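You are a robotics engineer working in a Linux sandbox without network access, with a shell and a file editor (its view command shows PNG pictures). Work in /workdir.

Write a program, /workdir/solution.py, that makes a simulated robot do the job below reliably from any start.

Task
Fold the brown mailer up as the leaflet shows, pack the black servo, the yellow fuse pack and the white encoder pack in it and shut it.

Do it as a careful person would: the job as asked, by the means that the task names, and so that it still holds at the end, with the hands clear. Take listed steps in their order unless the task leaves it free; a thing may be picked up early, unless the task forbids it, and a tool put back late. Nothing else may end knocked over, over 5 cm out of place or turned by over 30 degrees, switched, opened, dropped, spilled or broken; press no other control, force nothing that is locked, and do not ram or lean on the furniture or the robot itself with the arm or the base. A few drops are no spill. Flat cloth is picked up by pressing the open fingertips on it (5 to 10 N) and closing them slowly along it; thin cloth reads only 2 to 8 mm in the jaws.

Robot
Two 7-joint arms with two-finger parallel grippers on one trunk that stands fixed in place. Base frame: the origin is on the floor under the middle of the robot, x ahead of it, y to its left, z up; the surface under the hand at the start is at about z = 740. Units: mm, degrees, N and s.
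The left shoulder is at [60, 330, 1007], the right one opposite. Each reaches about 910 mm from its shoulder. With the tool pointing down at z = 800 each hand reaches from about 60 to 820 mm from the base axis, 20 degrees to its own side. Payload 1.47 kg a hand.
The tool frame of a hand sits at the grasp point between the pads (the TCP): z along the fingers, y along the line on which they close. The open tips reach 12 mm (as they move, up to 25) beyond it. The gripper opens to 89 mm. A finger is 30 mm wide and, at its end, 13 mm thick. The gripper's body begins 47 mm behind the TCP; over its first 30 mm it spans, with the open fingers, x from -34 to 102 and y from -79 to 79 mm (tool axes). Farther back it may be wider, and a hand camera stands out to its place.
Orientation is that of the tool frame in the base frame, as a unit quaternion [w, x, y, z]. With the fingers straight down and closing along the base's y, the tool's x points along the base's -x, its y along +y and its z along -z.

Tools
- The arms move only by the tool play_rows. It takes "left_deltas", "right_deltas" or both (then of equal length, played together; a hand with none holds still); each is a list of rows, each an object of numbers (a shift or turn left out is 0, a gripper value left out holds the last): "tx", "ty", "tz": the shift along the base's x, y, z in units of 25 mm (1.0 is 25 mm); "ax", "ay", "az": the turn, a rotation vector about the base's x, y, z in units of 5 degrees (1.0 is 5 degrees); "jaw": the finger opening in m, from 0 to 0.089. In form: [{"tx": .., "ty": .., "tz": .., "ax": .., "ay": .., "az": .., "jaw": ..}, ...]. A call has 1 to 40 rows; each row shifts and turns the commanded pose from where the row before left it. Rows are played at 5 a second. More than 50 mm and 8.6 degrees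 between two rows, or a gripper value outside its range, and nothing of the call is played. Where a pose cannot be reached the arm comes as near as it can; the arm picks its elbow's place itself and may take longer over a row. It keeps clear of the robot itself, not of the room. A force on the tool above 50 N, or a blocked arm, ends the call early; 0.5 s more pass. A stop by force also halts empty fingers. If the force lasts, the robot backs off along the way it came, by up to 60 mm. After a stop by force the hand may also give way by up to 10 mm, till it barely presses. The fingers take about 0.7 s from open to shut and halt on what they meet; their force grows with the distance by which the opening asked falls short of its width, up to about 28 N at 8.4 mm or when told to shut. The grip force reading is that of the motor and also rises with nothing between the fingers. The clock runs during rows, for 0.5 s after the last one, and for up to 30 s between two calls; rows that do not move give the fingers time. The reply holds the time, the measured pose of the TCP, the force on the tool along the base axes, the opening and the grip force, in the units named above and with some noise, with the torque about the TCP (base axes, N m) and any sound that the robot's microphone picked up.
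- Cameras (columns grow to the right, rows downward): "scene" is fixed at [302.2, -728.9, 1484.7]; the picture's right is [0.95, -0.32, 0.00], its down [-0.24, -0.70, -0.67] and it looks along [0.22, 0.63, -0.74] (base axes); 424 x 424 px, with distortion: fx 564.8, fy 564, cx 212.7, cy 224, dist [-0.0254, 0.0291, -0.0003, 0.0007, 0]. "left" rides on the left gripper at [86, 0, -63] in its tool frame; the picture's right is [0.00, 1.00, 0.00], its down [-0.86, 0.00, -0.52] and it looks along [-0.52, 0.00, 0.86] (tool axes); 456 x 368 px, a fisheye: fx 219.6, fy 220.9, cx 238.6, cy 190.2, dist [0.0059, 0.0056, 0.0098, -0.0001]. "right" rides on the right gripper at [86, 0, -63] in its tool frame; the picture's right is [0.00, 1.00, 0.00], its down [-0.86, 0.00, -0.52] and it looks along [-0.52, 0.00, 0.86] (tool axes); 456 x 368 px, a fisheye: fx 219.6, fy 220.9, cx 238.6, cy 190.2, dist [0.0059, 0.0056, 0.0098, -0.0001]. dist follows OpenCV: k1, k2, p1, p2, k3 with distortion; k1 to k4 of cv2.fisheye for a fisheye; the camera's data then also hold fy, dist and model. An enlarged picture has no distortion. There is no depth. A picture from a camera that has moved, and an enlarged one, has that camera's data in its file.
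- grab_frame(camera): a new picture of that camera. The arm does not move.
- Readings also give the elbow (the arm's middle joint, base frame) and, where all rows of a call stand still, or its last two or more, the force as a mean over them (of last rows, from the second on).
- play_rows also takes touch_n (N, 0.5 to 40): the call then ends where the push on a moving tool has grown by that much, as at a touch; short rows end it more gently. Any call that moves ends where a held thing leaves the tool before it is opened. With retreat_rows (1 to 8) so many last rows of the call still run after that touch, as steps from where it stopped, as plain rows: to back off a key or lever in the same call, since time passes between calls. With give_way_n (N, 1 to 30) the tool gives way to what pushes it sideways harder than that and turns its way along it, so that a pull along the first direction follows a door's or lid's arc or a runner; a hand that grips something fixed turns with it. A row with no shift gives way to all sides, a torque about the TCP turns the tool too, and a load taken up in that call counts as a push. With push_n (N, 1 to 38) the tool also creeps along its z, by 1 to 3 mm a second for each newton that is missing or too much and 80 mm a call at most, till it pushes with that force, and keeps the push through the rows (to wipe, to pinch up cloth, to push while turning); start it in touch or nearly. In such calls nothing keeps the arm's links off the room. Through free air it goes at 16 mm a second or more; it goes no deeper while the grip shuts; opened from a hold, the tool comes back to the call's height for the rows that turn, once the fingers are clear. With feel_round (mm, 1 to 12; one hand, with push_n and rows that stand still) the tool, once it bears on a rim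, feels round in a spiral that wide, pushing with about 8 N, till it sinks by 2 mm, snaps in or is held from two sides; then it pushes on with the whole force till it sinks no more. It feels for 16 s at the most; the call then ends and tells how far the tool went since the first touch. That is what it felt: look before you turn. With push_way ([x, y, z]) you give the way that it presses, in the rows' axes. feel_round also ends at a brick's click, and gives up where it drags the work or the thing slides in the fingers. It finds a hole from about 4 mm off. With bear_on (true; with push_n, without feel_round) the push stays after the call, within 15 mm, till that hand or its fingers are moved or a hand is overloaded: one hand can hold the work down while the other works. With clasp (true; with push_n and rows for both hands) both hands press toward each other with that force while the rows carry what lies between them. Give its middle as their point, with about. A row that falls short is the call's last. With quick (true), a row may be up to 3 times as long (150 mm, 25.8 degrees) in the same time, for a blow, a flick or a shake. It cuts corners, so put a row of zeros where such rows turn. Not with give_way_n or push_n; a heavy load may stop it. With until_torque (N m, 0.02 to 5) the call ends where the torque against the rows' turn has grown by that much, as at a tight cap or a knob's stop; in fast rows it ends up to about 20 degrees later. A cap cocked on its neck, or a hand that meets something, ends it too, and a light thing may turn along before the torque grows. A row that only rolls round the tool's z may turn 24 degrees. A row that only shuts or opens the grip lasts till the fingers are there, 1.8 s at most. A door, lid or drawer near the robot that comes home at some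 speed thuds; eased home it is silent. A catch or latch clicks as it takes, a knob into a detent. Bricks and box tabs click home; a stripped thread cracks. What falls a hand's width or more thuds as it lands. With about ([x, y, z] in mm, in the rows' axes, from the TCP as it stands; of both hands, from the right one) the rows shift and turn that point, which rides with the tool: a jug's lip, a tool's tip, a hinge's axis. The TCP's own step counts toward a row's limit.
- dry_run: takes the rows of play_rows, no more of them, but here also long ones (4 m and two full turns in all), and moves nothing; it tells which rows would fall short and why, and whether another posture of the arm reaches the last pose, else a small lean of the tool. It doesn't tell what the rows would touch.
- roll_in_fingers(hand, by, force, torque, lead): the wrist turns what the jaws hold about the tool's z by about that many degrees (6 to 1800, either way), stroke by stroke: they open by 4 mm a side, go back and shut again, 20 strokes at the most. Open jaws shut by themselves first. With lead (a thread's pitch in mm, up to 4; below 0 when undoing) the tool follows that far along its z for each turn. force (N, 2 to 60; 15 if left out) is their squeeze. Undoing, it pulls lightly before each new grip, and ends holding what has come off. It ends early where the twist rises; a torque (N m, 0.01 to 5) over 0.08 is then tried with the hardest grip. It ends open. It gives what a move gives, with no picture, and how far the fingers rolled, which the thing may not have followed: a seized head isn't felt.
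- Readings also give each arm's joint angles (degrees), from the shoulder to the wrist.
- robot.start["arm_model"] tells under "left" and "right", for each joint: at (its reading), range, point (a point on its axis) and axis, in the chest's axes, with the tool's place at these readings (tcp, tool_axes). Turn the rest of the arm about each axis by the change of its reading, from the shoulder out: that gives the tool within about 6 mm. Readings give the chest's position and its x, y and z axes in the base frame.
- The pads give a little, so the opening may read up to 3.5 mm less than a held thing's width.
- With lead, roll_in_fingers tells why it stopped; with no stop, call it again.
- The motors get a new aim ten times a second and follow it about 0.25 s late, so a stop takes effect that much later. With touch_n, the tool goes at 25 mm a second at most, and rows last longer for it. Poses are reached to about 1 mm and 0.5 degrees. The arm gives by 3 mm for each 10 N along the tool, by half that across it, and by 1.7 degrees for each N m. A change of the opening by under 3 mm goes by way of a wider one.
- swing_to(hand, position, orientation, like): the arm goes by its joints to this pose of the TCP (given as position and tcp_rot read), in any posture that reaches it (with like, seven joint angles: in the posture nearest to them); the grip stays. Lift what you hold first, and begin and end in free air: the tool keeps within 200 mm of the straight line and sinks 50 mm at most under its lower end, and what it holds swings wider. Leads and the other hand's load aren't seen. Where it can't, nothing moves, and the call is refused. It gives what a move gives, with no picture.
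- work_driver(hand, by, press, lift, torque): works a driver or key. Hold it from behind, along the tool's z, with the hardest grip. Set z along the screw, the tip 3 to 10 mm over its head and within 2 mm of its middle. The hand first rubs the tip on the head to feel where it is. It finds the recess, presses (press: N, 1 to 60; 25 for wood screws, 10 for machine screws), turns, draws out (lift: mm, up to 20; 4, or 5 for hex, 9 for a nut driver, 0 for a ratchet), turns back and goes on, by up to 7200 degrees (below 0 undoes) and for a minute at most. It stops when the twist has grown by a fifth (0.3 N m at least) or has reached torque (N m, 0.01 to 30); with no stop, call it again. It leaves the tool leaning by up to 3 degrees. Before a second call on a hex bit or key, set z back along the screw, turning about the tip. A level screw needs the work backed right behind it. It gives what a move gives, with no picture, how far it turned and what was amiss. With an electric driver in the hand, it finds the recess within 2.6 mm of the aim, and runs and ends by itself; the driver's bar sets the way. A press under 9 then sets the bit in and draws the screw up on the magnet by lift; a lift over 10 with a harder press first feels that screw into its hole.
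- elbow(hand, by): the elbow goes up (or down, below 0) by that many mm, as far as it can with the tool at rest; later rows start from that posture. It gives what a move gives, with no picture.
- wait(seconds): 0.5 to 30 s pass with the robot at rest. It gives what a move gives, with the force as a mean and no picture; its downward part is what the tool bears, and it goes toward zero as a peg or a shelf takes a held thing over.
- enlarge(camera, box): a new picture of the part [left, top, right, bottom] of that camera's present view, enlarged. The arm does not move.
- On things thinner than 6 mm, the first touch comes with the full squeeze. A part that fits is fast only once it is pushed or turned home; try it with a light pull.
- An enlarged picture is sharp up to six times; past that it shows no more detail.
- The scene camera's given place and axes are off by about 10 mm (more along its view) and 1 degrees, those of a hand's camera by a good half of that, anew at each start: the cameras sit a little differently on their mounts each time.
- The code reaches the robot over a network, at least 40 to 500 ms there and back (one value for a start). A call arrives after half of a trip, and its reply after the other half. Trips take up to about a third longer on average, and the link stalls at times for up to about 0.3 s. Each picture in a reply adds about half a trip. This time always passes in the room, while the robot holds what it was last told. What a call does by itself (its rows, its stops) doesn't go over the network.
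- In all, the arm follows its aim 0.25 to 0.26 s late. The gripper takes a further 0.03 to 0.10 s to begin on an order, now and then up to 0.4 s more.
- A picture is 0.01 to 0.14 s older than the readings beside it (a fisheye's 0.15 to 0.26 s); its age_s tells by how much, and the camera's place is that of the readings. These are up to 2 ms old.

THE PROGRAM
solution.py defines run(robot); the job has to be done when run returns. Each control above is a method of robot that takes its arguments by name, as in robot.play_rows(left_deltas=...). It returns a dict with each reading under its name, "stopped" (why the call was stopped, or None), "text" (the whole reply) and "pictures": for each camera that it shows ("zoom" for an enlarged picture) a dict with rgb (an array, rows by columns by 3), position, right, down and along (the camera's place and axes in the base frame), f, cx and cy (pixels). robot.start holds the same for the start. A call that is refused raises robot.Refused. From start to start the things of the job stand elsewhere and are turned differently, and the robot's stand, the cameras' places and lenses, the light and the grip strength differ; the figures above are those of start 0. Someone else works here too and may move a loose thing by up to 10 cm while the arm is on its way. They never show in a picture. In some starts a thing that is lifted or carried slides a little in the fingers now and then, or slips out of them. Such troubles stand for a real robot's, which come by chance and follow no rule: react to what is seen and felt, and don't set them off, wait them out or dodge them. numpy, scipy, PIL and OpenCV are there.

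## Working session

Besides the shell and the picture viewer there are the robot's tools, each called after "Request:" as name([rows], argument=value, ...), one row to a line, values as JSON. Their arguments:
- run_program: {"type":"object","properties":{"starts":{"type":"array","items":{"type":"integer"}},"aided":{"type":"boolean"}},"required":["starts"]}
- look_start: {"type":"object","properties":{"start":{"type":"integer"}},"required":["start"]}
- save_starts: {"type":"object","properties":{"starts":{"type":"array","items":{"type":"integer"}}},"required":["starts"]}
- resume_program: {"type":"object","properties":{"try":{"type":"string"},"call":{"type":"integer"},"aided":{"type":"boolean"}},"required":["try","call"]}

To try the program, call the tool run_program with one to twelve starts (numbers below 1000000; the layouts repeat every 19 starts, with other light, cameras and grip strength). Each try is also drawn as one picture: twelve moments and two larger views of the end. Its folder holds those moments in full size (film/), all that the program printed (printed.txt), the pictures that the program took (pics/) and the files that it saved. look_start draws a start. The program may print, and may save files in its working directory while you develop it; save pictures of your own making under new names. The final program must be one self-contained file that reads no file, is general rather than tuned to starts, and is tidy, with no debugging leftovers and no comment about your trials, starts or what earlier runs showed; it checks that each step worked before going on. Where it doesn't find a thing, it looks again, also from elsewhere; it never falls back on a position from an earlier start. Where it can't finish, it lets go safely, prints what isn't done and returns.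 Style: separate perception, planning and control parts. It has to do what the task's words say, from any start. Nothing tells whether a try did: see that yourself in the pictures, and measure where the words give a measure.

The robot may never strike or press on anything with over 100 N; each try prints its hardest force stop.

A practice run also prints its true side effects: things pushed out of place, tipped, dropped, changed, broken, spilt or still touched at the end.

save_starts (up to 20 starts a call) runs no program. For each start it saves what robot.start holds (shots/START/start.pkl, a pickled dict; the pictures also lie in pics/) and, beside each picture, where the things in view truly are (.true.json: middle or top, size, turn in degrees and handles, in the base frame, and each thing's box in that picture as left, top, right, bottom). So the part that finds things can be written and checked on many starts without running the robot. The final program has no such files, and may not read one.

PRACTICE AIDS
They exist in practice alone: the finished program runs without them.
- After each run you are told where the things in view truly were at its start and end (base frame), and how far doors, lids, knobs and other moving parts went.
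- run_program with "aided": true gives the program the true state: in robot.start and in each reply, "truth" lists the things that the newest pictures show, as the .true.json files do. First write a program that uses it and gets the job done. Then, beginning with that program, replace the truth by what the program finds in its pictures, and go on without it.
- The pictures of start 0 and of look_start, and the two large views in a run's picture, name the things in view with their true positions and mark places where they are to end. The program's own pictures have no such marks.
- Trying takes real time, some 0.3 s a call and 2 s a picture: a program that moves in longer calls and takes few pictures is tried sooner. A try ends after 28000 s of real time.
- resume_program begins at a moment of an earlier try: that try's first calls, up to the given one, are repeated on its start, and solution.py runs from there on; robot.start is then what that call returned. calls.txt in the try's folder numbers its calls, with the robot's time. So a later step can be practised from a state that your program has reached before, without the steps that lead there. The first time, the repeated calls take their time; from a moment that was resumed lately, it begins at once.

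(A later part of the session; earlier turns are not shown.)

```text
truly, parts that move: brown mailer right wall top turns from 90 (shut) to 0 (open) degrees: 0 at the start, 0 to 93.5 on the way, 81.6 at the end; brown mailer right inner wall turns from 90 (shut) to 0 (open) degrees: 0 at the start, -0.1 to 108.8 on the way, 97.7 at the end; brown mailer right outer wall turns from 90 (shut) to 0 (open) degrees: -0 at the start, -0.1 to 90.4 on the way, 89.6 at the end; brown mailer right front ear turns from 90 (shut) to 0 (open) degrees: -0 at the start, -18.3 to 165.9 on the way, 89.5 at the end; brown mailer right back ear turns from 90 (shut) to 0 (open) degrees: 0 at the start, 0 to 158.3 on the way, 89.5 at the end; brown mailer front wall turns from 90 (shut) to 0 (open) degrees: 0 at the start, 0 to 143.1 on the way, 84.9 at the end; brown mailer left front ear turns from 90 (shut) to 0 (open) degrees: -0 at the start, -18.3 to 165.4 on the way, 89.5 at the end; brown mailer back wall turns from 90 (shut) to 0 (open) degrees: -0 at the start, -0 to 87.2 on the way, 87.1 at the end
The attempt to shut the lid didn't take.
The attempt to shut the lid didn't take.
The attempt to shut the lid didn't take.
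The attempt to shut the lid didn't take.
Stopped: couldn't shut the lid. Not done: shut the lid

start 6: the program ran to its end; ended at 734 s after 393 calls; force stops 0; side effects: none; picture: runs/054_start6/film.png
truly, at the start (base frame, mm): brown mailer middle [514.0, -12.0, 741.0], turned -101.0 degrees; black servo middle [710.0, 186.0, 750.0], turned -64.0 degrees; brown mailer inside top [518.0, -13.0, 743.0], turned -101.0 degrees; yellow fuse pack middle [465.0, 246.0, 748.0], turned 150.0 degrees; white encoder pack middle [621.0, -316.0, 749.0], turned -107.0 degrees; brown mailer left front ear middle [450.0, 112.0, 741.0], turned to -0.0 degrees (shut 90.0, open 0.0); brown mailer right inner wall middle [477.0, -198.0, 741.0], turned to 0.0 degrees (shut 90.0, open 0.0); brown mailer right wall top middle [484.0, -164.0, 741.0], turned to 0.0 degrees (shut 90.0, open 0.0); brown mailer left wall top middle [544.0, 139.0, 741.0], turned to 0.0 degrees (shut 90.0, open 0.0); brown mailer left inner wall middle [551.0, 173.0, 741.0], turned to 0.0 degrees (shut 90.0, open 0.0); brown mailer left outer wall middle [537.0, 105.0, 741.0], turned to -0.0 degrees (shut 90.0, open 0.0); brown mailer right front ear middle [408.0, -103.0, 741.0], turned to -0.0 degrees (shut 90.0, open 0.0); brown mailer right outer wall middle [491.0, -130.0, 741.0], turned to -0.0 degrees (shut 90.0, open 0.0); brown mailer front wall middle [428.0, 5.0, 741.0], turned to 0.0 degrees (shut 90.0, open 0.0); brown mailer right back ear middle [577.0, -137.0, 741.0], turned to 0.0 degrees (shut 90.0, open 0.0); brown mailer left back ear middle [620.0, 78.0, 741.0], turned to 0.0 degrees (shut 90.0, open 0.0)
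truly, at the end (base frame, mm): brown mailer middle [484.0, -18.0, 741.0], turned -94.0 degrees; brown mailer right wall top middle [478.0, -103.0, 805.0], turned to 86.8 degrees (shut 90.0, open 0.0); brown mailer left wall top middle [490.0, 67.0, 805.0], turned to 82.6 degrees (shut 90.0, open 0.0); brown mailer right front ear middle [443.0, -100.0, 774.0], turned to 89.5 degrees (shut 90.0, open 0.0); brown mailer left front ear middle [456.0, 70.0, 774.0], turned to 89.5 degrees (shut 90.0, open 0.0); brown mailer right lid wing middle [482.0, -94.0, 785.0], turned to 92.1 degrees (shut 90.0, open 0.0); brown mailer left lid wing middle [493.0, 58.0, 785.0], turned to 91.3 degrees (shut 90.0, open 0.0); brown mailer right outer wall middle [477.0, -106.0, 773.0], turned to 89.5 degrees (shut 90.0, open 0.0); brown mailer right inner wall middle [478.0, -99.0, 774.0], turned to 92.5 degrees (shut 90.0, open 0.0); brown mailer left outer wall middle [490.0, 71.0, 773.0], turned to 89.6 degrees (shut 90.0, open 0.0); brown mailer left inner wall middle [490.0, 64.0, 774.0], turned to 96.7 degrees (shut 90.0, open 0.0); brown mailer lid middle [489.0, -18.0, 808.0], turned to 89.8 degrees (shut 90.0, open 0.0); brown mailer tuck flap middle [432.0, -14.0, 783.0], turned to 88.0 degrees (shut 90.0, open 0.0); brown mailer front wall middle [425.0, -13.0, 773.0], turned to 84.9 degrees (shut 90.0, open 0.0); brown mailer back wall middle [542.0, -22.0, 773.0], turned to 86.7 degrees (shut 90.0, open 0.0)
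truly, parts that move: brown mailer left front ear turns from 90 (shut) to 0 (open) degrees: -0 at the start, -26.4 to 164.9 on the way, 89.5 at the end; brown mailer right inner wall turns from 90 (shut) to 0 (open) degrees: 0 at the start, -0.1 to 108.8 on the way, 92.5 at the end; brown mailer right wall top turns from 90 (shut) to 0 (open) degrees: 0 at the start, 0 to 97.8 on the way, 86.8 at the end; brown mailer left wall top turns from 90 (shut) to 0 (open) degrees: 0 at the start, -0.3 to 98 on the way, 82.6 at the end; brown mailer left inner wall turns from 90 (shut) to 0 (open) degrees: 0 at the start, -0.4 to 109 on the way, 96.7 at the end; brown mailer left outer wall turns from 90 (shut) to 0 (open) degrees: -0 at the start, -0 to 90.6 on the way, 89.6 at the end; brown mailer right front ear turns from 90 (shut) to 0 (open) degrees: -0 at the start, -26.4 to 168.1 on the way, 89.5 at the end; brown mailer right outer wall turns from 90 (shut) to 0 (open) degrees: -0 at the start, -0.1 to 90.5 on the way, 89.5 at the end
The mailer is folded, packed and shut.

start 9: the program ran to its end; ended at 639 s after 352 calls; force stops 0; side effects: none; picture: runs/054_start9/film.png
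truly, at the start (base frame, mm): brown mailer middle [539.0, -54.0, 741.0], turned -90.0 degrees; black servo middle [510.0, 264.0, 750.0], turned 41.0 degrees; brown mailer inside top [543.0, -54.0, 743.0], turned -90.0 degrees; yellow fuse pack middle [620.0, 228.0, 748.0], turned 67.0 degrees; white encoder pack middle [613.0, -462.0, 749.0], turned -114.0 degrees; brown mailer left front ear middle [452.0, 56.0, 741.0], turned to -0.0 degrees (shut 90.0, open 0.0); brown mailer left inner wall middle [538.0, 135.0, 741.0], turned to 0.0 degrees (shut 90.0, open 0.0); brown mailer left wall top middle [538.0, 101.0, 741.0], turned to 0.0 degrees (shut 90.0, open 0.0); brown mailer left outer wall middle [538.0, 66.0, 741.0], turned to -0.0 degrees (shut 90.0, open 0.0); brown mailer right front ear middle [453.0, -164.0, 741.0], turned to -0.0 degrees (shut 90.0, open 0.0); brown mailer right outer wall middle [539.0, -174.0, 741.0], turned to -0.0 degrees (shut 90.0, open 0.0); brown mailer right wall top middle [539.0, -209.0, 741.0], turned to 0.0 degrees (shut 90.0, open 0.0); brown mailer front wall middle [451.0, -54.0, 741.0], turned to 0.0 degrees (shut 90.0, open 0.0); brown mailer right inner wall middle [540.0, -243.0, 741.0], turned to 0.0 degrees (shut 90.0, open 0.0); brown mailer left back ear middle [625.0, 57.0, 741.0], turned to 0.0 degrees (shut 90.0, open 0.0); brown mailer right back ear middle [626.0, -163.0, 741.0], turned to 0.0 degrees (shut 90.0, open 0.0)
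truly, at the end (base frame, mm): brown mailer middle [479.0, -38.0, 741.0], turned -91.0 degrees; brown mailer right wall top middle [478.0, -124.0, 805.0], turned to 85.3 degrees (shut 90.0, open 0.0); brown mailer left wall top middle [480.0, 47.0, 805.0], turned to 83.5 degrees (shut 90.0, open 0.0); brown mailer right front ear middle [444.0, -123.0, 774.0], turned to 89.5 degrees (shut 90.0, open 0.0); brown mailer left front ear middle [446.0, 47.0, 774.0], turned to 89.5 degrees (shut 90.0, open 0.0); brown mailer right lid wing middle [483.0, -115.0, 783.0], turned to 91.6 degrees (shut 90.0, open 0.0); brown mailer left lid wing middle [485.0, 38.0, 783.0], turned to 92.6 degrees (shut 90.0, open 0.0); brown mailer right outer wall middle [478.0, -127.0, 773.0], turned to 89.5 degrees (shut 90.0, open 0.0); brown mailer left outer wall middle [480.0, 50.0, 773.0], turned to 89.5 degrees (shut 90.0, open 0.0); brown mailer right inner wall middle [478.0, -120.0, 774.0], turned to 94.0 degrees (shut 90.0, open 0.0); brown mailer left inner wall middle [480.0, 43.0, 774.0], turned to 95.8 degrees (shut 90.0, open 0.0); brown mailer lid middle [485.0, -38.0, 806.0], turned to 92.2 degrees (shut 90.0, open 0.0); brown mailer tuck flap middle [427.0, -38.0, 780.0], turned to 86.0 degrees (shut 90.0, open 0.0); brown mailer front wall middle [420.0, -38.0, 773.0], turned to 84.8 degrees (shut 90.0, open 0.0); brown mailer back wall middle [538.0, -39.0, 773.0], turned to 86.0 degrees (shut 90.0, open 0.0)
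truly, parts that move: brown mailer left front ear turns from 90 (shut) to 0 (open) degrees: -0 at the start, -26 to 164.8 on the way, 89.5 at the end; brown mailer left inner wall turns from 90 (shut) to 0 (open) degrees: 0 at the start, 0 to 108.8 on the way, 95.8 at the end; brown mailer left wall top turns from 90 (shut) to 0 (open) degrees: 0 at the start, -0.2 to 97.4 on the way, 83.5 at the end; brown mailer left outer wall turns from 90 (shut) to 0 (open) degrees: -0 at the start, -0 to 90.3 on the way, 89.5 at the end; brown mailer right front ear turns from 90 (shut) to 0 (open) degrees: -0 at the start, -26 to 161.8 on the way, 89.5 at the end; brown mailer right outer wall turns from 90 (shut) to 0 (open) degrees: -0 at the start, -0 to 90.4 on the way, 89.5 at the end; brown mailer right wall top turns from 90 (shut) to 0 (open) degrees: 0 at the start, 0 to 97.8 on the way, 85.3 at the end; brown mailer front wall turns from 90 (shut) to 0 (open) degrees: 0 at the start, 0 to 145.8 on the way, 84.8 at the end
The mailer is folded, packed and shut.

start 10: the program ran to its end; ended at 777 s after 440 calls; force stops 0; side effects: none; picture: runs/054_start10/film.png
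truly, at the start (base frame, mm): brown mailer middle [439.0, -20.0, 741.0], turned -123.0 degrees; black servo middle [621.0, 246.0, 750.0], turned -92.0 degrees; brown mailer inside top [442.0, -22.0, 743.0], turned -123.0 degrees; yellow fuse pack middle [558.0, 401.0, 748.0], turned -103.0 degrees; white encoder pack middle [457.0, -241.0, 749.0], turned -17.0 degrees; brown mailer right back ear middle [451.0, -159.0, 741.0], turned to 0.0 degrees (shut 90.0, open 0.0); brown mailer right lid wing middle [531.0, -199.0, 741.0], turned to 0.0 degrees (shut 90.0, open 0.0); brown mailer back wall middle [513.0, -68.0, 741.0], turned to -0.0 degrees (shut 90.0, open 0.0); brown mailer lid middle [585.0, -115.0, 741.0], turned to -0.0 degrees (shut 90.0, open 0.0); brown mailer right outer wall middle [373.0, -120.0, 741.0], turned to -0.0 degrees (shut 90.0, open 0.0); brown mailer right wall top middle [354.0, -150.0, 741.0], turned to 0.0 degrees (shut 90.0, open 0.0); brown mailer right inner wall middle [336.0, -178.0, 741.0], turned to 0.0 degrees (shut 90.0, open 0.0); brown mailer tuck flap middle [654.0, -160.0, 741.0], turned to -0.0 degrees (shut 90.0, open 0.0); brown mailer right front ear middle [306.0, -65.0, 741.0], turned to -0.0 degrees (shut 90.0, open 0.0); brown mailer left lid wing middle [640.0, -31.0, 741.0], turned to 0.0 degrees (shut 90.0, open 0.0); brown mailer left back ear middle [571.0, 25.0, 741.0], turned to 0.0 degrees (shut 90.0, open 0.0)
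truly, at the end (base frame, mm): brown mailer middle [469.0, -18.0, 741.0], turned -89.0 degrees; black servo middle [470.0, -61.0, 753.0], turned 177.0 degrees; brown mailer right wall top middle [470.0, -103.0, 805.0], turned to 80.6 degrees (shut 90.0, open 0.0); brown mailer left wall top middle [467.0, 67.0, 805.0], turned to 80.5 degrees (shut 90.0, open 0.0); brown mailer right front ear middle [436.0, -104.0, 774.0], turned to 89.5 degrees (shut 90.0, open 0.0); brown mailer left front ear middle [434.0, 66.0, 774.0], turned to 89.5 degrees (shut 90.0, open 0.0); brown mailer right lid wing middle [474.0, -92.0, 786.0], turned to 97.2 degrees (shut 90.0, open 0.0); brown mailer left lid wing middle [472.0, 57.0, 786.0], turned to 94.5 degrees (shut 90.0, open 0.0); brown mailer right outer wall middle [470.0, -107.0, 773.0], turned to 89.6 degrees (shut 90.0, open 0.0); brown mailer right inner wall middle [470.0, -100.0, 775.0], turned to 98.7 degrees (shut 90.0, open 0.0); brown mailer left outer wall middle [467.0, 70.0, 773.0], turned to 89.6 degrees (shut 90.0, open 0.0); brown mailer left inner wall middle [468.0, 63.0, 775.0], turned to 98.8 degrees (shut 90.0, open 0.0); brown mailer lid middle [475.0, -18.0, 809.0], turned to 89.9 degrees (shut 90.0, open 0.0); brown mailer tuck flap middle [418.0, -19.0, 785.0], turned to 87.6 degrees (shut 90.0, open 0.0); brown mailer front wall middle [410.0, -19.0, 773.0], turned to 85.4 degrees (shut 90.0, open 0.0); brown mailer back wall middle [528.0, -17.0, 773.0], turned to 85.5 degrees (shut 90.0, open 0.0)
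truly, parts that move: brown mailer right back ear turns from 90 (shut) to 0 (open) degrees: 0 at the start, 0 to 159.7 on the way, 89.5 at the end; brown mailer right lid wing turns from 90 (shut) to 0 (open) degrees: 0 at the start, 0 to 171.3 on the way, 97.2 at the end; brown mailer back wall turns from 90 (shut) to 0 (open) degrees: -0 at the start, -0 to 86.9 on the way, 85.5 at the end; brown mailer lid turns from 90 (shut) to 0 (open) degrees: -0 at the start, -1.8 to 89.9 on the way, 89.9 at the end; brown mailer right outer wall turns from 90 (shut) to 0 (open) degrees: -0 at the start, -0.1 to 90.4 on the way, 89.6 at the end; brown mailer right wall top turns from 90 (shut) to 0 (open) degrees: 0 at the start, 0 to 93.8 on the way, 80.6 at the end; brown mailer right inner wall turns from 90 (shut) to 0 (open) degrees: 0 at the start, -0.2 to 109.3 on the way, 98.7 at the end; brown mailer tuck flap turns from 90 (shut) to 0 (open) degrees: -0 at the start, -0.2 to 110.4 on the way, 87.6 at the end
The mailer is folded, packed and shut.

start 12: the program ran to its end; ended at 749 s after 399 calls; force stops 0; side effects: none; picture: runs/054_start12/film.png
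truly, at the start (base frame, mm): brown mailer middle [560.0, -87.0, 741.0], turned -64.0 degrees; black servo middle [602.0, 128.0, 750.0], turned -3.0 degrees; brown mailer inside top [564.0, -86.0, 743.0], turned -64.0 degrees; yellow fuse pack middle [512.0, 193.0, 748.0], turned 55.0 degrees; white encoder pack middle [553.0, -337.0, 749.0], turned 104.0 degrees; brown mailer left inner wall middle [478.0, 83.0, 741.0], turned to 0.0 degrees (shut 90.0, open 0.0); brown mailer left wall top middle [493.0, 52.0, 741.0], turned to 0.0 degrees (shut 90.0, open 0.0); brown mailer left outer wall middle [508.0, 21.0, 741.0], turned to -0.0 degrees (shut 90.0, open 0.0); brown mailer left front ear middle [434.0, -26.0, 741.0], turned to -0.0 degrees (shut 90.0, open 0.0); brown mailer right front ear middle [530.0, -224.0, 741.0], turned to -0.0 degrees (shut 90.0, open 0.0); brown mailer left back ear middle [590.0, 49.0, 741.0], turned to 0.0 degrees (shut 90.0, open 0.0); brown mailer front wall middle [481.0, -125.0, 741.0], turned to 0.0 degrees (shut 90.0, open 0.0); brown mailer right wall top middle [627.0, -227.0, 741.0], turned to 0.0 degrees (shut 90.0, open 0.0); brown mailer right outer wall middle [612.0, -195.0, 741.0], turned to -0.0 degrees (shut 90.0, open 0.0); brown mailer right inner wall middle [642.0, -258.0, 741.0], turned to 0.0 degrees (shut 90.0, open 0.0); brown mailer left lid wing middle [674.0, 79.0, 741.0], turned to 0.0 degrees (shut 90.0, open 0.0)
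truly, at the end (base frame, mm): brown mailer middle [483.0, -1.0, 741.0], turned -88.0 degrees; black servo middle [484.0, -41.0, 753.0], turned 0.0 degrees; brown mailer right wall top middle [486.0, -86.0, 805.0], turned to 87.0 degrees (shut 90.0, open 0.0); brown mailer left wall top middle [481.0, 84.0, 805.0], turned to 84.5 degrees (shut 90.0, open 0.0); brown mailer right front ear middle [452.0, -87.0, 773.0], turned to 89.5 degrees (shut 90.0, open 0.0); brown mailer left front ear middle [447.0, 83.0, 773.0], turned to 89.5 degrees (shut 90.0, open 0.0); brown mailer right lid wing middle [491.0, -76.0, 783.0], turned to 92.9 degrees (shut 90.0, open 0.0); brown mailer left lid wing middle [486.0, 75.0, 783.0], turned to 93.3 degrees (shut 90.0, open 0.0); brown mailer right outer wall middle [486.0, -89.0, 773.0], turned to 89.5 degrees (shut 90.0, open 0.0); brown mailer right inner wall middle [486.0, -82.0, 774.0], turned to 92.4 degrees (shut 90.0, open 0.0); brown mailer left outer wall middle [480.0, 88.0, 773.0], turned to 89.5 degrees (shut 90.0, open 0.0); brown mailer left inner wall middle [481.0, 81.0, 774.0], turned to 94.9 degrees (shut 90.0, open 0.0); brown mailer lid middle [490.0, -1.0, 806.0], turned to 92.3 degrees (shut 90.0, open 0.0); brown mailer tuck flap middle [432.0, -2.0, 781.0], turned to 85.9 degrees (shut 90.0, open 0.0); brown mailer front wall middle [425.0, -3.0, 773.0], turned to 86.0 degrees (shut 90.0, open 0.0)
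truly, parts that move: brown mailer left inner wall turns from 90 (shut) to 0 (open) degrees: 0 at the start, 0 to 109.1 on the way, 94.9 at the end; brown mailer left wall top turns from 90 (shut) to 0 (open) degrees: 0 at the start, -0.2 to 97.8 on the way, 84.5 at the end; brown mailer left outer wall turns from 90 (shut) to 0 (open) degrees: -0 at the start, -0.1 to 90.6 on the way, 89.5 at the end; brown mailer left front ear turns from 90 (shut) to 0 (open) degrees: -0 at the start, -26.5 to 167.2 on the way, 89.5 at the end; brown mailer right front ear turns from 90 (shut) to 0 (open) degrees: -0 at the start, -26.5 to 164.3 on the way, 89.5 at the end; brown mailer left back ear turns from 90 (shut) to 0 (open) degrees: 0 at the start, -1.4 to 167.9 on the way, 89.5 at the end; brown mailer front wall turns from 90 (shut) to 0 (open) degrees: 0 at the start, 0 to 146 on the way, 86 at the end; brown mailer right wall top turns from 90 (shut) to 0 (open) degrees: 0 at the start, 0 to 98.2 on the way, 87 at the end
The mailer is folded, packed and shut.

start 13: the program ran to its end; ended at 724 s after 370 calls; force stops 0; side effects: none; picture: runs/054_start13/film.png
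truly, at the start (base frame, mm): brown mailer middle [391.0, 11.0, 741.0], turned -100.0 degrees; black servo middle [578.0, 263.0, 750.0], turned -94.0 degrees; brown mailer inside top [395.0, 10.0, 743.0], turned -100.0 degrees; yellow fuse pack middle [431.0, 362.0, 748.0], turned 58.0 degrees; white encoder pack middle [469.0, -353.0, 749.0], turned 88.0 degrees; brown mailer right back ear middle [457.0, -113.0, 741.0], turned to 0.0 degrees (shut 90.0, open 0.0); brown mailer right outer wall middle [370.0, -107.0, 741.0], turned to -0.0 degrees (shut 90.0, open 0.0); brown mailer right lid wing middle [545.0, -119.0, 741.0], turned to 0.0 degrees (shut 90.0, open 0.0); brown mailer right wall top middle [363.0, -141.0, 741.0], turned to 0.0 degrees (shut 90.0, open 0.0); brown mailer back wall middle [478.0, -5.0, 741.0], turned to -0.0 degrees (shut 90.0, open 0.0); brown mailer right inner wall middle [357.0, -175.0, 741.0], turned to 0.0 degrees (shut 90.0, open 0.0); brown mailer lid middle [563.0, -20.0, 741.0], turned to -0.0 degrees (shut 90.0, open 0.0); brown mailer left inner wall middle [425.0, 197.0, 741.0], turned to 0.0 degrees (shut 90.0, open 0.0); brown mailer right front ear middle [286.0, -82.0, 741.0], turned to -0.0 degrees (shut 90.0, open 0.0); brown mailer left wall top middle [419.0, 163.0, 741.0], turned to 0.0 degrees (shut 90.0, open 0.0); brown mailer left outer wall middle [412.0, 129.0, 741.0], turned to -0.0 degrees (shut 90.0, open 0.0)
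truly, at the end (base frame, mm): brown mailer middle [462.0, -17.0, 741.0], turned -90.0 degrees; white encoder pack middle [439.0, 17.0, 752.0], turned -90.0 degrees; brown mailer right wall top middle [463.0, -102.0, 805.0], turned to 85.0 degrees (shut 90.0, open 0.0); brown mailer left wall top middle [462.0, 69.0, 805.0], turned to 83.4 degrees (shut 90.0, open 0.0); brown mailer right front ear middle [428.0, -102.0, 774.0], turned to 89.6 degrees (shut 90.0, open 0.0); brown mailer left front ear middle [427.0, 68.0, 774.0], turned to 89.5 degrees (shut 90.0, open 0.0); brown mailer right lid wing middle [466.0, -93.0, 784.0], turned to 91.2 degrees (shut 90.0, open 0.0); brown mailer left lid wing middle [466.0, 59.0, 784.0], turned to 92.6 degrees (shut 90.0, open 0.0); brown mailer right outer wall middle [463.0, -105.0, 773.0], turned to 89.5 degrees (shut 90.0, open 0.0); brown mailer right inner wall middle [463.0, -98.0, 774.0], turned to 94.3 degrees (shut 90.0, open 0.0); brown mailer left outer wall middle [462.0, 72.0, 773.0], turned to 89.5 degrees (shut 90.0, open 0.0); brown mailer left inner wall middle [462.0, 65.0, 774.0], turned to 95.9 degrees (shut 90.0, open 0.0); brown mailer lid middle [467.0, -17.0, 807.0], turned to 90.2 degrees (shut 90.0, open 0.0); brown mailer tuck flap middle [410.0, -17.0, 782.0], turned to 87.5 degrees (shut 90.0, open 0.0); brown mailer front wall middle [402.0, -17.0, 772.0], turned to 83.5 degrees (shut 90.0, open 0.0); brown mailer back wall middle [521.0, -16.0, 773.0], turned to 86.7 degrees (shut 90.0, open 0.0)
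truly, parts that move: brown mailer right back ear turns from 90 (shut) to 0 (open) degrees: 0 at the start, -0.2 to 157.6 on the way, 89.5 at the end; brown mailer right outer wall turns from 90 (shut) to 0 (open) degrees: -0 at the start, -0.1 to 90.4 on the way, 89.5 at the end; brown mailer right lid wing turns from 90 (shut) to 0 (open) degrees: 0 at the start, 0 to 163.7 on the way, 91.2 at the end; brown mailer right wall top turns from 90 (shut) to 0 (open) degrees: 0 at the start, 0 to 98.3 on the way, 85 at the end; brown mailer back wall turns from 90 (shut) to 0 (open) degrees: -0 at the start, -0 to 87.5 on the way, 86.7 at the end; brown mailer right inner wall turns from 90 (shut) to 0 (open) degrees: 0 at the start, -0.3 to 109.2 on the way, 94.3 at the end; brown mailer lid turns from 90 (shut) to 0 (open) degrees: -0 at the start, -0.7 to 90.2 on the way, 90.2 at the end; brown mailer left inner wall turns from 90 (shut) to 0 (open) degrees: 0 at the start, -0.4 to 108.9 on the way, 95.9 at the end
The mailer is folded, packed and shut.

start 14: the program ran to its end; ended at 1009 s after 505 calls; force stops 1, the hardest at 50 N; side effects: none; picture: runs/054_start14/film.png
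truly, at the start (base frame, mm): brown mailer middle [421.0, -145.0, 741.0], turned -71.0 degrees; black servo middle [416.0, 158.0, 750.0], turned -179.0 degrees; brown mailer inside top [425.0, -143.0, 743.0], turned -71.0 degrees; yellow fuse pack middle [335.0, 174.0, 748.0], turned 59.0 degrees; white encoder pack middle [438.0, -420.0, 749.0], turned -81.0 degrees; brown mailer left back ear middle [468.0, -13.0, 741.0], turned to 0.0 degrees (shut 90.0, open 0.0); brown mailer left inner wall middle [361.0, 34.0, 741.0], turned to 0.0 degrees (shut 90.0, open 0.0); brown mailer left wall top middle [372.0, 2.0, 741.0], turned to 0.0 degrees (shut 90.0, open 0.0); brown mailer left lid wing middle [555.0, 6.0, 741.0], turned to 0.0 degrees (shut 90.0, open 0.0); brown mailer left outer wall middle [383.0, -31.0, 741.0], turned to -0.0 degrees (shut 90.0, open 0.0); brown mailer right inner wall middle [482.0, -324.0, 741.0], turned to 0.0 degrees (shut 90.0, open 0.0); brown mailer right wall top middle [471.0, -291.0, 741.0], turned to 0.0 degrees (shut 90.0, open 0.0); brown mailer right front ear middle [375.0, -277.0, 741.0], turned to -0.0 degrees (shut 90.0, open 0.0); brown mailer right outer wall middle [460.0, -258.0, 741.0], turned to -0.0 degrees (shut 90.0, open 0.0); brown mailer right back ear middle [539.0, -221.0, 741.0], turned to 0.0 degrees (shut 90.0, open 0.0); brown mailer back wall middle [505.0, -116.0, 741.0], turned to -0.0 degrees (shut 90.0, open 0.0)
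truly, at the end (base frame, mm): brown mailer middle [471.0, -20.0, 741.0], turned -89.0 degrees; brown mailer right wall top middle [472.0, -105.0, 805.0], turned to 85.4 degrees (shut 90.0, open 0.0); brown mailer left wall top middle [470.0, 66.0, 805.0], turned to 85.6 degrees (shut 90.0, open 0.0); brown mailer right front ear middle [437.0, -105.0, 774.0], turned to 89.5 degrees (shut 90.0, open 0.0); brown mailer left front ear middle [435.0, 65.0, 774.0], turned to 89.5 degrees (shut 90.0, open 0.0); brown mailer right lid wing middle [476.0, -96.0, 783.0], turned to 91.0 degrees (shut 90.0, open 0.0); brown mailer left lid wing middle [475.0, 56.0, 784.0], turned to 94.0 degrees (shut 90.0, open 0.0); brown mailer right outer wall middle [472.0, -108.0, 773.0], turned to 89.5 degrees (shut 90.0, open 0.0); brown mailer right inner wall middle [472.0, -101.0, 774.0], turned to 93.9 degrees (shut 90.0, open 0.0); brown mailer left outer wall middle [470.0, 69.0, 773.0], turned to 89.5 degrees (shut 90.0, open 0.0); brown mailer left inner wall middle [470.0, 62.0, 774.0], turned to 93.7 degrees (shut 90.0, open 0.0); brown mailer lid middle [477.0, -20.0, 807.0], turned to 91.6 degrees (shut 90.0, open 0.0); brown mailer tuck flap middle [419.0, -20.0, 781.0], turned to 86.2 degrees (shut 90.0, open 0.0); brown mailer front wall middle [411.0, -21.0, 772.0], turned to 83.6 degrees (shut 90.0, open 0.0); brown mailer back wall middle [529.0, -19.0, 773.0], turned to 86.0 degrees (shut 90.0, open 0.0)
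truly, parts that move: brown mailer left back ear turns from 90 (shut) to 0 (open) degrees: 0 at the start, -1.3 to 166.5 on the way, 89.4 at the end; brown mailer left inner wall turns from 90 (shut) to 0 (open) degrees: 0 at the start, -0.1 to 108.2 on the way, 93.7 at the end; brown mailer left wall top turns from 90 (shut) to 0 (open) degrees: 0 at the start, -0.2 to 98.4 on the way, 85.6 at the end; brown mailer left lid wing turns from 90 (shut) to 0 (open) degrees: 0 at the start, 0 to 165.2 on the way, 94 at the end; brown mailer left outer wall turns from 90 (shut) to 0 (open) degrees: -0 at the start, -0.1 to 90.5 on the way, 89.5 at the end; brown mailer right inner wall turns from 90 (shut) to 0 (open) degrees: 0 at the start, -0.1 to 108.8 on the way, 93.9 at the end; brown mailer right wall top turns from 90 (shut) to 0 (open) degrees: 0 at the start, 0 to 98.9 on the way, 85.4 at the end; brown mailer right front ear turns from 90 (shut) to 0 (open) degrees: -0 at the start, -46.9 to 163.8 on the way, 89.5 at the end
Setback while trying to make room for the blank: stopped in row 5 (left hand): the held thing left the tool; the commanded pose is now the measured one
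The attempt to raise the front wall didn't take.
The attempt to raise the front wall didn't take.
Setback while trying to raise the front wall: stopped in row 16 (right hand): the force on the tool passed its limit at 50 N (the readings are from after the stop); the c
The mailer is folded, packed and shut.

start 17: the program ran to its end; ended at 757 s after 440 calls; force stops 0; side effects: none; picture: runs/054_start17/film.png
truly, at the start (base frame, mm): brown mailer middle [549.0, 28.0, 741.0], turned -75.0 degrees; black servo middle [609.0, 293.0, 750.0], turned -54.0 degrees; brown mailer inside top [553.0, 29.0, 743.0], turned -75.0 degrees; yellow fuse pack middle [627.0, 204.0, 748.0], turned -6.0 degrees; white encoder pack middle [585.0, -264.0, 749.0], turned -19.0 degrees; brown mailer left front ear middle [436.0, 111.0, 741.0], turned to -0.0 degrees (shut 90.0, open 0.0); brown mailer left inner wall middle [499.0, 210.0, 741.0], turned to 0.0 degrees (shut 90.0, open 0.0); brown mailer left wall top middle [508.0, 177.0, 741.0], turned to 0.0 degrees (shut 90.0, open 0.0); brown mailer left outer wall middle [517.0, 144.0, 741.0], turned to -0.0 degrees (shut 90.0, open 0.0); brown mailer right front ear middle [495.0, -101.0, 741.0], turned to -0.0 degrees (shut 90.0, open 0.0); brown mailer front wall middle [464.0, 5.0, 741.0], turned to 0.0 degrees (shut 90.0, open 0.0); brown mailer left back ear middle [603.0, 157.0, 741.0], turned to 0.0 degrees (shut 90.0, open 0.0); brown mailer right wall top middle [590.0, -121.0, 741.0], turned to 0.0 degrees (shut 90.0, open 0.0); brown mailer right inner wall middle [599.0, -154.0, 741.0], turned to 0.0 degrees (shut 90.0, open 0.0); brown mailer right outer wall middle [581.0, -88.0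, 741.0], turned to -0.0 degrees (shut 90.0, open 0.0); brown mailer back wall middle [634.0, 51.0, 741.0], turned to -0.0 degrees (shut 90.0, open 0.0)
truly, at the end (base frame, mm): brown mailer middle [476.0, -24.0, 741.0], turned -88.0 degrees; brown mailer left wall top middle [472.0, 61.0, 805.0], turned to 84.3 degrees (shut 90.0, open 0.0); brown mailer right wall top middle [479.0, -109.0, 805.0], turned to 82.9 degrees (shut 90.0, open 0.0); brown mailer left front ear middle [438.0, 60.0, 774.0], turned to 89.5 degrees (shut 90.0, open 0.0); brown mailer right front ear middle [445.0, -110.0, 774.0], turned to 89.5 degrees (shut 90.0, open 0.0); brown mailer left lid wing middle [477.0, 52.0, 783.0], turned to 93.4 degrees (shut 90.0, open 0.0); brown mailer right lid wing middle [482.0, -99.0, 783.0], turned to 93.2 degrees (shut 90.0, open 0.0); brown mailer left outer wall middle [472.0, 65.0, 773.0], turned to 89.5 degrees (shut 90.0, open 0.0); brown mailer left inner wall middle [473.0, 58.0, 774.0], turned to 95.0 degrees (shut 90.0, open 0.0); brown mailer right outer wall middle [479.0, -112.0, 773.0], turned to 89.6 degrees (shut 90.0, open 0.0); brown mailer right inner wall middle [479.0, -105.0, 774.0], turned to 96.4 degrees (shut 90.0, open 0.0); brown mailer lid middle [481.0, -24.0, 806.0], turned to 91.1 degrees (shut 90.0, open 0.0); brown mailer tuck flap middle [424.0, -26.0, 781.0], turned to 87.1 degrees (shut 90.0, open 0.0); brown mailer front wall middle [416.0, -26.0, 773.0], turned to 84.8 degrees (shut 90.0, open 0.0); brown mailer back wall middle [534.0, -22.0, 773.0], turned to 86.8 degrees (shut 90.0, open 0.0)
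truly, parts that move: brown mailer left front ear turns from 90 (shut) to 0 (open) degrees: -0 at the start, -25.8 to 163.5 on the way, 89.5 at the end; brown mailer left inner wall turns from 90 (shut) to 0 (open) degrees: 0 at the start, 0 to 109.2 on the way, 95 at the end; brown mailer left wall top turns from 90 (shut) to 0 (open) degrees: 0 at the start, -0.2 to 97.9 on the way, 84.3 at the end; brown mailer left outer wall turns from 90 (shut) to 0 (open) degrees: -0 at the start, -0.1 to 90.5 on the way, 89.5 at the end; brown mailer right front ear turns from 90 (shut) to 0 (open) degrees: -0 at the start, -25.8 to 161.2 on the way, 89.5 at the end; brown mailer front wall turns from 90 (shut) to 0 (open) degrees: 0 at the start, 0 to 145.8 on the way, 84.8 at the end; brown mailer left back ear turns from 90 (shut) to 0 (open) degrees: 0 at the start, -1.4 to 164.6 on the way, 89.5 at the end; brown mailer right wall top turns from 90 (shut) to 0 (open) degrees: 0 at the start, 0 to 97.9 on the way, 82.9 at the end
Setback while trying to pack the white encoder pack: the white encoder pack is no longer where it was seen
The mailer is folded, packed and shut.
```

```bash
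cd /workdir; f(){ grep -v "held thing left\|^   Q\|swing" runs/$1/log.txt | cut -c1-260; }; f 054_start4 | sed -n '/fold the left lid/,$p'; echo ======; f 054_start14 | sed -n '1,/raise the back wall/p'
```

```text
## fold the left lid wing in t545
  v43 t553 ag0.87 (475.3,-21.4,-1.1) bw=87 fw=84 Lfe=88 Rfe=90 Rbe=88 Lbe=87 Low=92 Lwt=86 Liw=94 Row=89 Rwt=86 Riw=94 | err [-1.3 -0.7  0.1] Lwt+4 Liw-4 Rwt+4 Riw-4
  v44 t558 ag0.97 (473.0,-20.8,-1.4) bw=86 fw=84 Lfe=88 Rfe=90 Rbe=88 Lbe=86 Low=92 Lwt=86 Liw=94 Row=89 Rwt=86 Riw=94 | err [-0.6  0.5 -0.3] Lwt+4 Rwt+4 Riw-4
  v45 t575 ag0.86 (471.4,-22.4,-0.9) bw=86 fw=86 Lfe=88 Rfe=89 Rbe=87 Lbe=86 Low=92 Lwt=86 Liw=94 Row=89 Rwt=86 Riw=94 Llidg=94 | err [-2.3 -1.   0.2] Lbe-4 Lwt+4 Liw-4 Rwt+4
## fold the right lid wing in t575
  v46 t582 ag0.96 (473.4,-22.1,-1.0) bw=87 fw=85 Lfe=88 Rfe=89 Rbe=87 Lbe=86 Low=92 Lwt=86 Liw=94 Row=89 Rwt=86 Riw=94 Llidg=95 | err [-0.6 -0.7  0.2] Lbe-4 Lwt+4 Liw-4 Rwt+4 Riw-4
  v47 t586 ag0.89 (471.4,-22.5,-0.6) bw=87 fw=84 Lfe=87 Rfe=89 Rbe=86 Lbe=86 Low=92 Lwt=86 Liw=94 Row=89 Rwt=86 Riw=94 Llidg=95 | err [ 0.3 -1.3  0.1] Lbe-4 Lwt+4 Liw-4 Rwt+4
  v48 t603 ag0.91 (473.8,-20.9,-0.4) bw=87 fw=82 Lfe=87 Rfe=89 Rbe=86 Lbe=85 Low=92 Lwt=86 Liw=94 Row=89 Rwt=86 Riw=94 Llidg=95 Rlidg=91 | err [1.9 0.  0.6] Lbe-4 Lwt+4 Rwt+4 Riw-4
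## bend the tuck flap t603
  v49 t614 ag0.89 (471.3,-18.2,-1.6) bw=86 fw=83 Lfe=86 Rfe=89 Rbe=85 Lbe=85 Low=92 Lwt=86 Liw=94 Row=89 Rwt=86 Riw=94 Llidg=96 Rlidg=91 | err [-0.2  2.6 -0.7] Lbe-5 Lwt+4 Liw-4
  v50 t619 ag0.87 (468.5,-19.6,-1.6) bw=86 fw=84 Lfe=86 Rfe=89 Rbe=84 Lbe=85 Low=92 Lwt=86 Liw=94 Row=89 Rwt=86 Riw=94 Llidg=96 Rlidg=91 | err [-2.  -0.6  0.1] Lfe-4 Lbe-5 Lwt+4 Liw-5 Riw-4
  v51 t641 ag0.94 (467.9,-19.0,-1.8) bw=84 fw=86 Lfe=85 Rfe=89 Rbe=84 Lbe=84 Low=92 Lwt=86 Liw=94 Row=89 Rwt=86 Riw=94 Llidg=96 Rlidg=91 tuck=45 | err [-3.1 -0.2  0. ] Rbe-6 Rwt+4 Riw-4
## shut the lid t641
  v52 t651 ag0.98 (469.0,-17.6,-2.3) bw=83 fw=86 Lfe=86 Rfe=89 Rbe=84 Lbe=85 Low=92 Lwt=86 Liw=94 Row=89 Rwt=86 Riw=94 Llidg=96 Rlidg=91 tuck=48 | err [-2.1  0.8 -0.5] Rbe-6 Lbe-4 Lwt+4 Rwt+4 Riw-4
   ! t663 [] [[0.0, 1.0, -1.0], [-4.0, -8.0, 22.0]]
  v53 t678 ag0.92 (474.7,-16.5,-2.0) bw=84 fw=86 Lfe=85 Rfe=89 Rbe=83 Lbe=85 Low=92 Lwt=86 Liw=94 Row=89 Rwt=86 Riw=94 Llidg=96 Rlidg=91 tuck=88 lid=56 | err [-1.8  0.8 -0. ] Lfe-4 Rwt+4 Riw-4 tuck+42
The attempt to shut the lid didn't take.
  v54 t681 ag0.94 (474.8,-16.2,-2.1) bw=86 fw=86 Lfe=85 Rfe=89 Rbe=82 Lbe=84 Low=92 Lwt=86 Liw=94 Row=89 Rwt=86 Riw=94 Llidg=96 Rlidg=91 tuck=88 lid=54 | err [-2.   1.2 -0.1] Lfe-5 Rwt+4 Riw-4 tuck+42
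  v55 t688 ag0.93 (476.4,-16.4,-2.1) bw=87 fw=85 Lfe=86 Rfe=89 Rbe=82 Lbe=85 Low=92 Lwt=86 Liw=94 Row=89 Rwt=86 Riw=94 Llidg=96 Rlidg=91 tuck=44 lid=53 | err [-0.8  0.6 -0.1] Rbe-8 Lbe-4 Rwt+4 Riw-4
  v56 t715 ag0.92 (480.4,-16.0,-2.4) bw=85 fw=85 Lfe=86 Rfe=89 Rbe=81 Lbe=85 Low=92 Lwt=86 Liw=94 Row=89 Rwt=86 Riw=94 Llidg=96 Rlidg=91 tuck=88 lid=57 | err [-1.3  0.4  0.2] Lfe-4 Rwt+4 Riw-4 tuck+42
The attempt to shut the lid didn't take.
  v57 t718 ag0.93 (480.1,-15.4,-2.6) bw=87 fw=86 Lfe=85 Rfe=89 Rbe=81 Lbe=84 Low=92 Lwt=86 Liw=94 Row=89 Rwt=86 Riw=94 Llidg=96 Rlidg=91 tuck=88 lid=55 | err [-1.8  1.1 -0. ] Lfe-4 Rwt+4 Riw-4 tuck+41
  v58 t725 ag0.94 (481.4,-15.5,-2.6) bw=87 fw=85 Lfe=86 Rfe=89 Rbe=81 Lbe=85 Low=92 Lwt=86 Liw=94 Row=89 Rwt=86 Riw=94 Llidg=96 Rlidg=91 tuck=44 lid=55 | err [-0.8  0.6  0.1] Rbe-9 Lbe-4 Rwt+4 Riw-4
  v59 t754 ag0.93 (487.2,-15.1,-2.2) bw=85 fw=85 Lfe=85 Rfe=89 Rbe=80 Lbe=85 Low=92 Lwt=86 Liw=94 Row=89 Rwt=86 Riw=94 Llidg=96 Rlidg=91 tuck=88 lid=57 | err [-1.4  0.9  0.1] Lfe-4 Rwt+4 Riw-4 tuck+42
The attempt to shut the lid didn't take.
  v60 t756 ag0.92 (486.6,-14.9,-2.5) bw=87 fw=86 Lfe=85 Rfe=89 Rbe=80 Lbe=84 Low=92 Lwt=86 Liw=94 Row=89 Rwt=86 Riw=94 Llidg=96 Rlidg=91 tuck=88 lid=56 | err [-2.1  1.1 -0.2] Lfe-4 Rwt+4 Riw-4 tuck+42
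  v61 t764 ag0.93 (488.1,-14.9,-2.3) bw=87 fw=85 Lfe=86 Rfe=89 Rbe=80 Lbe=86 Low=92 Lwt=86 Liw=94 Row=89 Rwt=86 Riw=94 Llidg=96 Rlidg=91 tuck=41 lid=55 | err [-1.2  0.9 -0.1] Rbe-10 Lbe-4 Rwt+4 Riw-4 tuck-4
  v62 t793 ag0.94 (495.9,-15.6,-2.7) bw=83 fw=85 Lfe=86 Rfe=88 Rbe=80 Lbe=85 Low=92 Lwt=86 Liw=94 Row=89 Rwt=86 Riw=94 Llidg=96 Rlidg=91 tuck=88 lid=60 | err [-1.1  1.  -0. ] Lfe-4 Rwt+4 Riw-4 tuck+42
The attempt to shut the lid didn't take.
Stopped: couldn't shut the lid. Not done: shut the lid
======
## find the mailer and the things t0
start (422.4,-144.2,18.9)   | err [0.8 0.4 0.1]  [ 285.    0.  754.  480. -714.]
  v3 black servo ([414.0, 162.0, 183.0], (40, 36, 20)) err [-2.  4.  2.] tilt 0
  v4 yellow fuse pack ([336.0, 175.0, 60.0], (56, 36, 17)) err [1. 1. 1.] tilt 0
  v5 white encoder pack ([440.0, -418.0, 99.0], (52, 42, 19)) err [2. 2. 0.] tilt 0
## make room for the blank t16
  v6 black servo ([417.0, 161.0, 179.0], (40, 36, 20)) err [ 1.  3. -2.] tilt 0
  v7 black servo ([418.0, 161.0, 179.0], (40, 36, 20)) err [ 2.  3. -2.] tilt 0
    held black servo 40.5 lean 0 head -1
  v8 t56 ag0.98 (422.6,-144.2,18.8)  | err [ 1.1  0.5 -0. ] 
  v9 yellow fuse pack ([332.0, 177.0, 65.0], (56, 36, 17)) err [ 1.  1. -2.] tilt 0
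  v10 yellow fuse pack ([331.0, 177.0, 66.0], (56, 36, 17)) err [ 0.  1. -1.] tilt 0
    held yellow fuse pack 35.8 lean 0 head 65
    held yellow fuse pack 35.8 lean 0 head 120
  v11 yellow fuse pack ([560.0, 278.0, 120.0], (56, 36, 17)) err [1. 0. 0.] tilt 0
  v12 black servo ([389.0, 218.0, 170.0], (40, 36, 20)) err [-1. -2.  2.] tilt 180
  v13 black servo ([390.0, 219.0, 170.0], (40, 36, 20)) err [ 0. -1.  2.] tilt 180
  v14 black servo ([391.0, 218.0, 170.0], (40, 36, 20)) err [ 1. -2.  2.] tilt 180
    held black servo 40.4 lean 0 head 170
    held black servo 40.4 lean 0 head 30
  v15 black servo ([462.0, 323.0, 31.0], (40, 36, 20)) err [-0.  2.  0.] tilt 180
## crease the back wall t132
  v16 t136 ag0.98 (422.2,-144.2,18.8)  | err [0.7 0.4 0.1] 
  v17 t153 ag0.98 (383.4,-43.1,0.6) fw=1 | err [0.8 0.6 0.1] 
  v18 t164 ag0.97 (384.1,-43.0,0.5) fw=1 | err [ 1.3  0.9 -0. ] 
  v19 t200 ag0.92 (385.3,-41.7,0.7) bw=32 fw=-1 r=1 | err [2.  1.2 0. ] 
## raise the front wall t200
  v20 t210 ag0.95 (385.5,-41.9,0.6) bw=32 fw=-3 r=1 | err [2.4 0.9 0.1] fw-4
  v21 t248 ag0.96 (387.2,-41.0,0.2) bw=29 fw=83 Lfe=-13 Rfe=-12 | err [1.3 1.  0.2] fw-4
The attempt to raise the front wall didn't take.
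  v22 t257 ag0.92 (386.7,-41.5,0.3) bw=28 fw=82 Lfe=-11 Rfe=-11 | err [0.8 0.5 0.2] fw-5
  v23 t269 ag0.96 (387.2,-41.2,0.2) bw=28 fw=81 Lfe=-12 Rfe=-11 | err [1.3 0.9 0.2] fw-5
  v24 t279 ag0.98 (386.4,-41.2,0.2) bw=28 fw=86 Lfe=-12 Rfe=-12 | err [0.5 0.8 0.2] 
  v25 t293 ag0.95 (378.4,-39.4,0.2) bw=28 fw=86 Lfe=-13 Rfe=-13 | err [0.4 0.7 0.1] 
  v26 t305 ag0.96 (379.2,-39.3,0.2) bw=28 fw=86 Lfe=-13 Rfe=-13 | err [1.  0.7 0.2] 
  v27 t346 ag0.90 (380.2,-39.4,-0.1) bw=27 fw=78 Lfe=-12 Rfe=-13 | err [ 1.   0.6 -0. ] fw-12 Lfe+12 Rfe+11
The attempt to raise the front wall didn't take.
  v28 t356 ag0.89 (379.7,-39.1,-0.1) bw=27 fw=83 Lfe=-13 Rfe=-16 | err [0.5 0.9 0. ] fw-8 Lfe+11 Rfe+9
  v29 t368 ag0.91 (380.1,-39.1,-0.1) bw=27 fw=82 Lfe=-14 Rfe=-17 | err [ 0.8  1.  -0. ] fw-8 Lfe+11 Rfe+8
   ! t389 ['stopped in row 16 (right hand): the force on the tool passed its limit at 50 N (the readings are from after the stop); the commanded pose is now the measured one'] [[-8.0, 1.0, 5.0], [1.0, -2.0, 26.0]]
Setback while trying to raise the front wall: stopped in row 16 (right hand): the force on the tool passed its limit at 50 N (the readings are from after the stop); the commanded pose is now the measured one
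  v30 t403 ag0.91 (393.1,-34.2,-5.9) bw=28 fw=84 Lfe=-16 Rfe=-18 | err [0.5 0.4 0.1] fw-7 Lfe+8 Rfe+6
## raise the back wall t403
```

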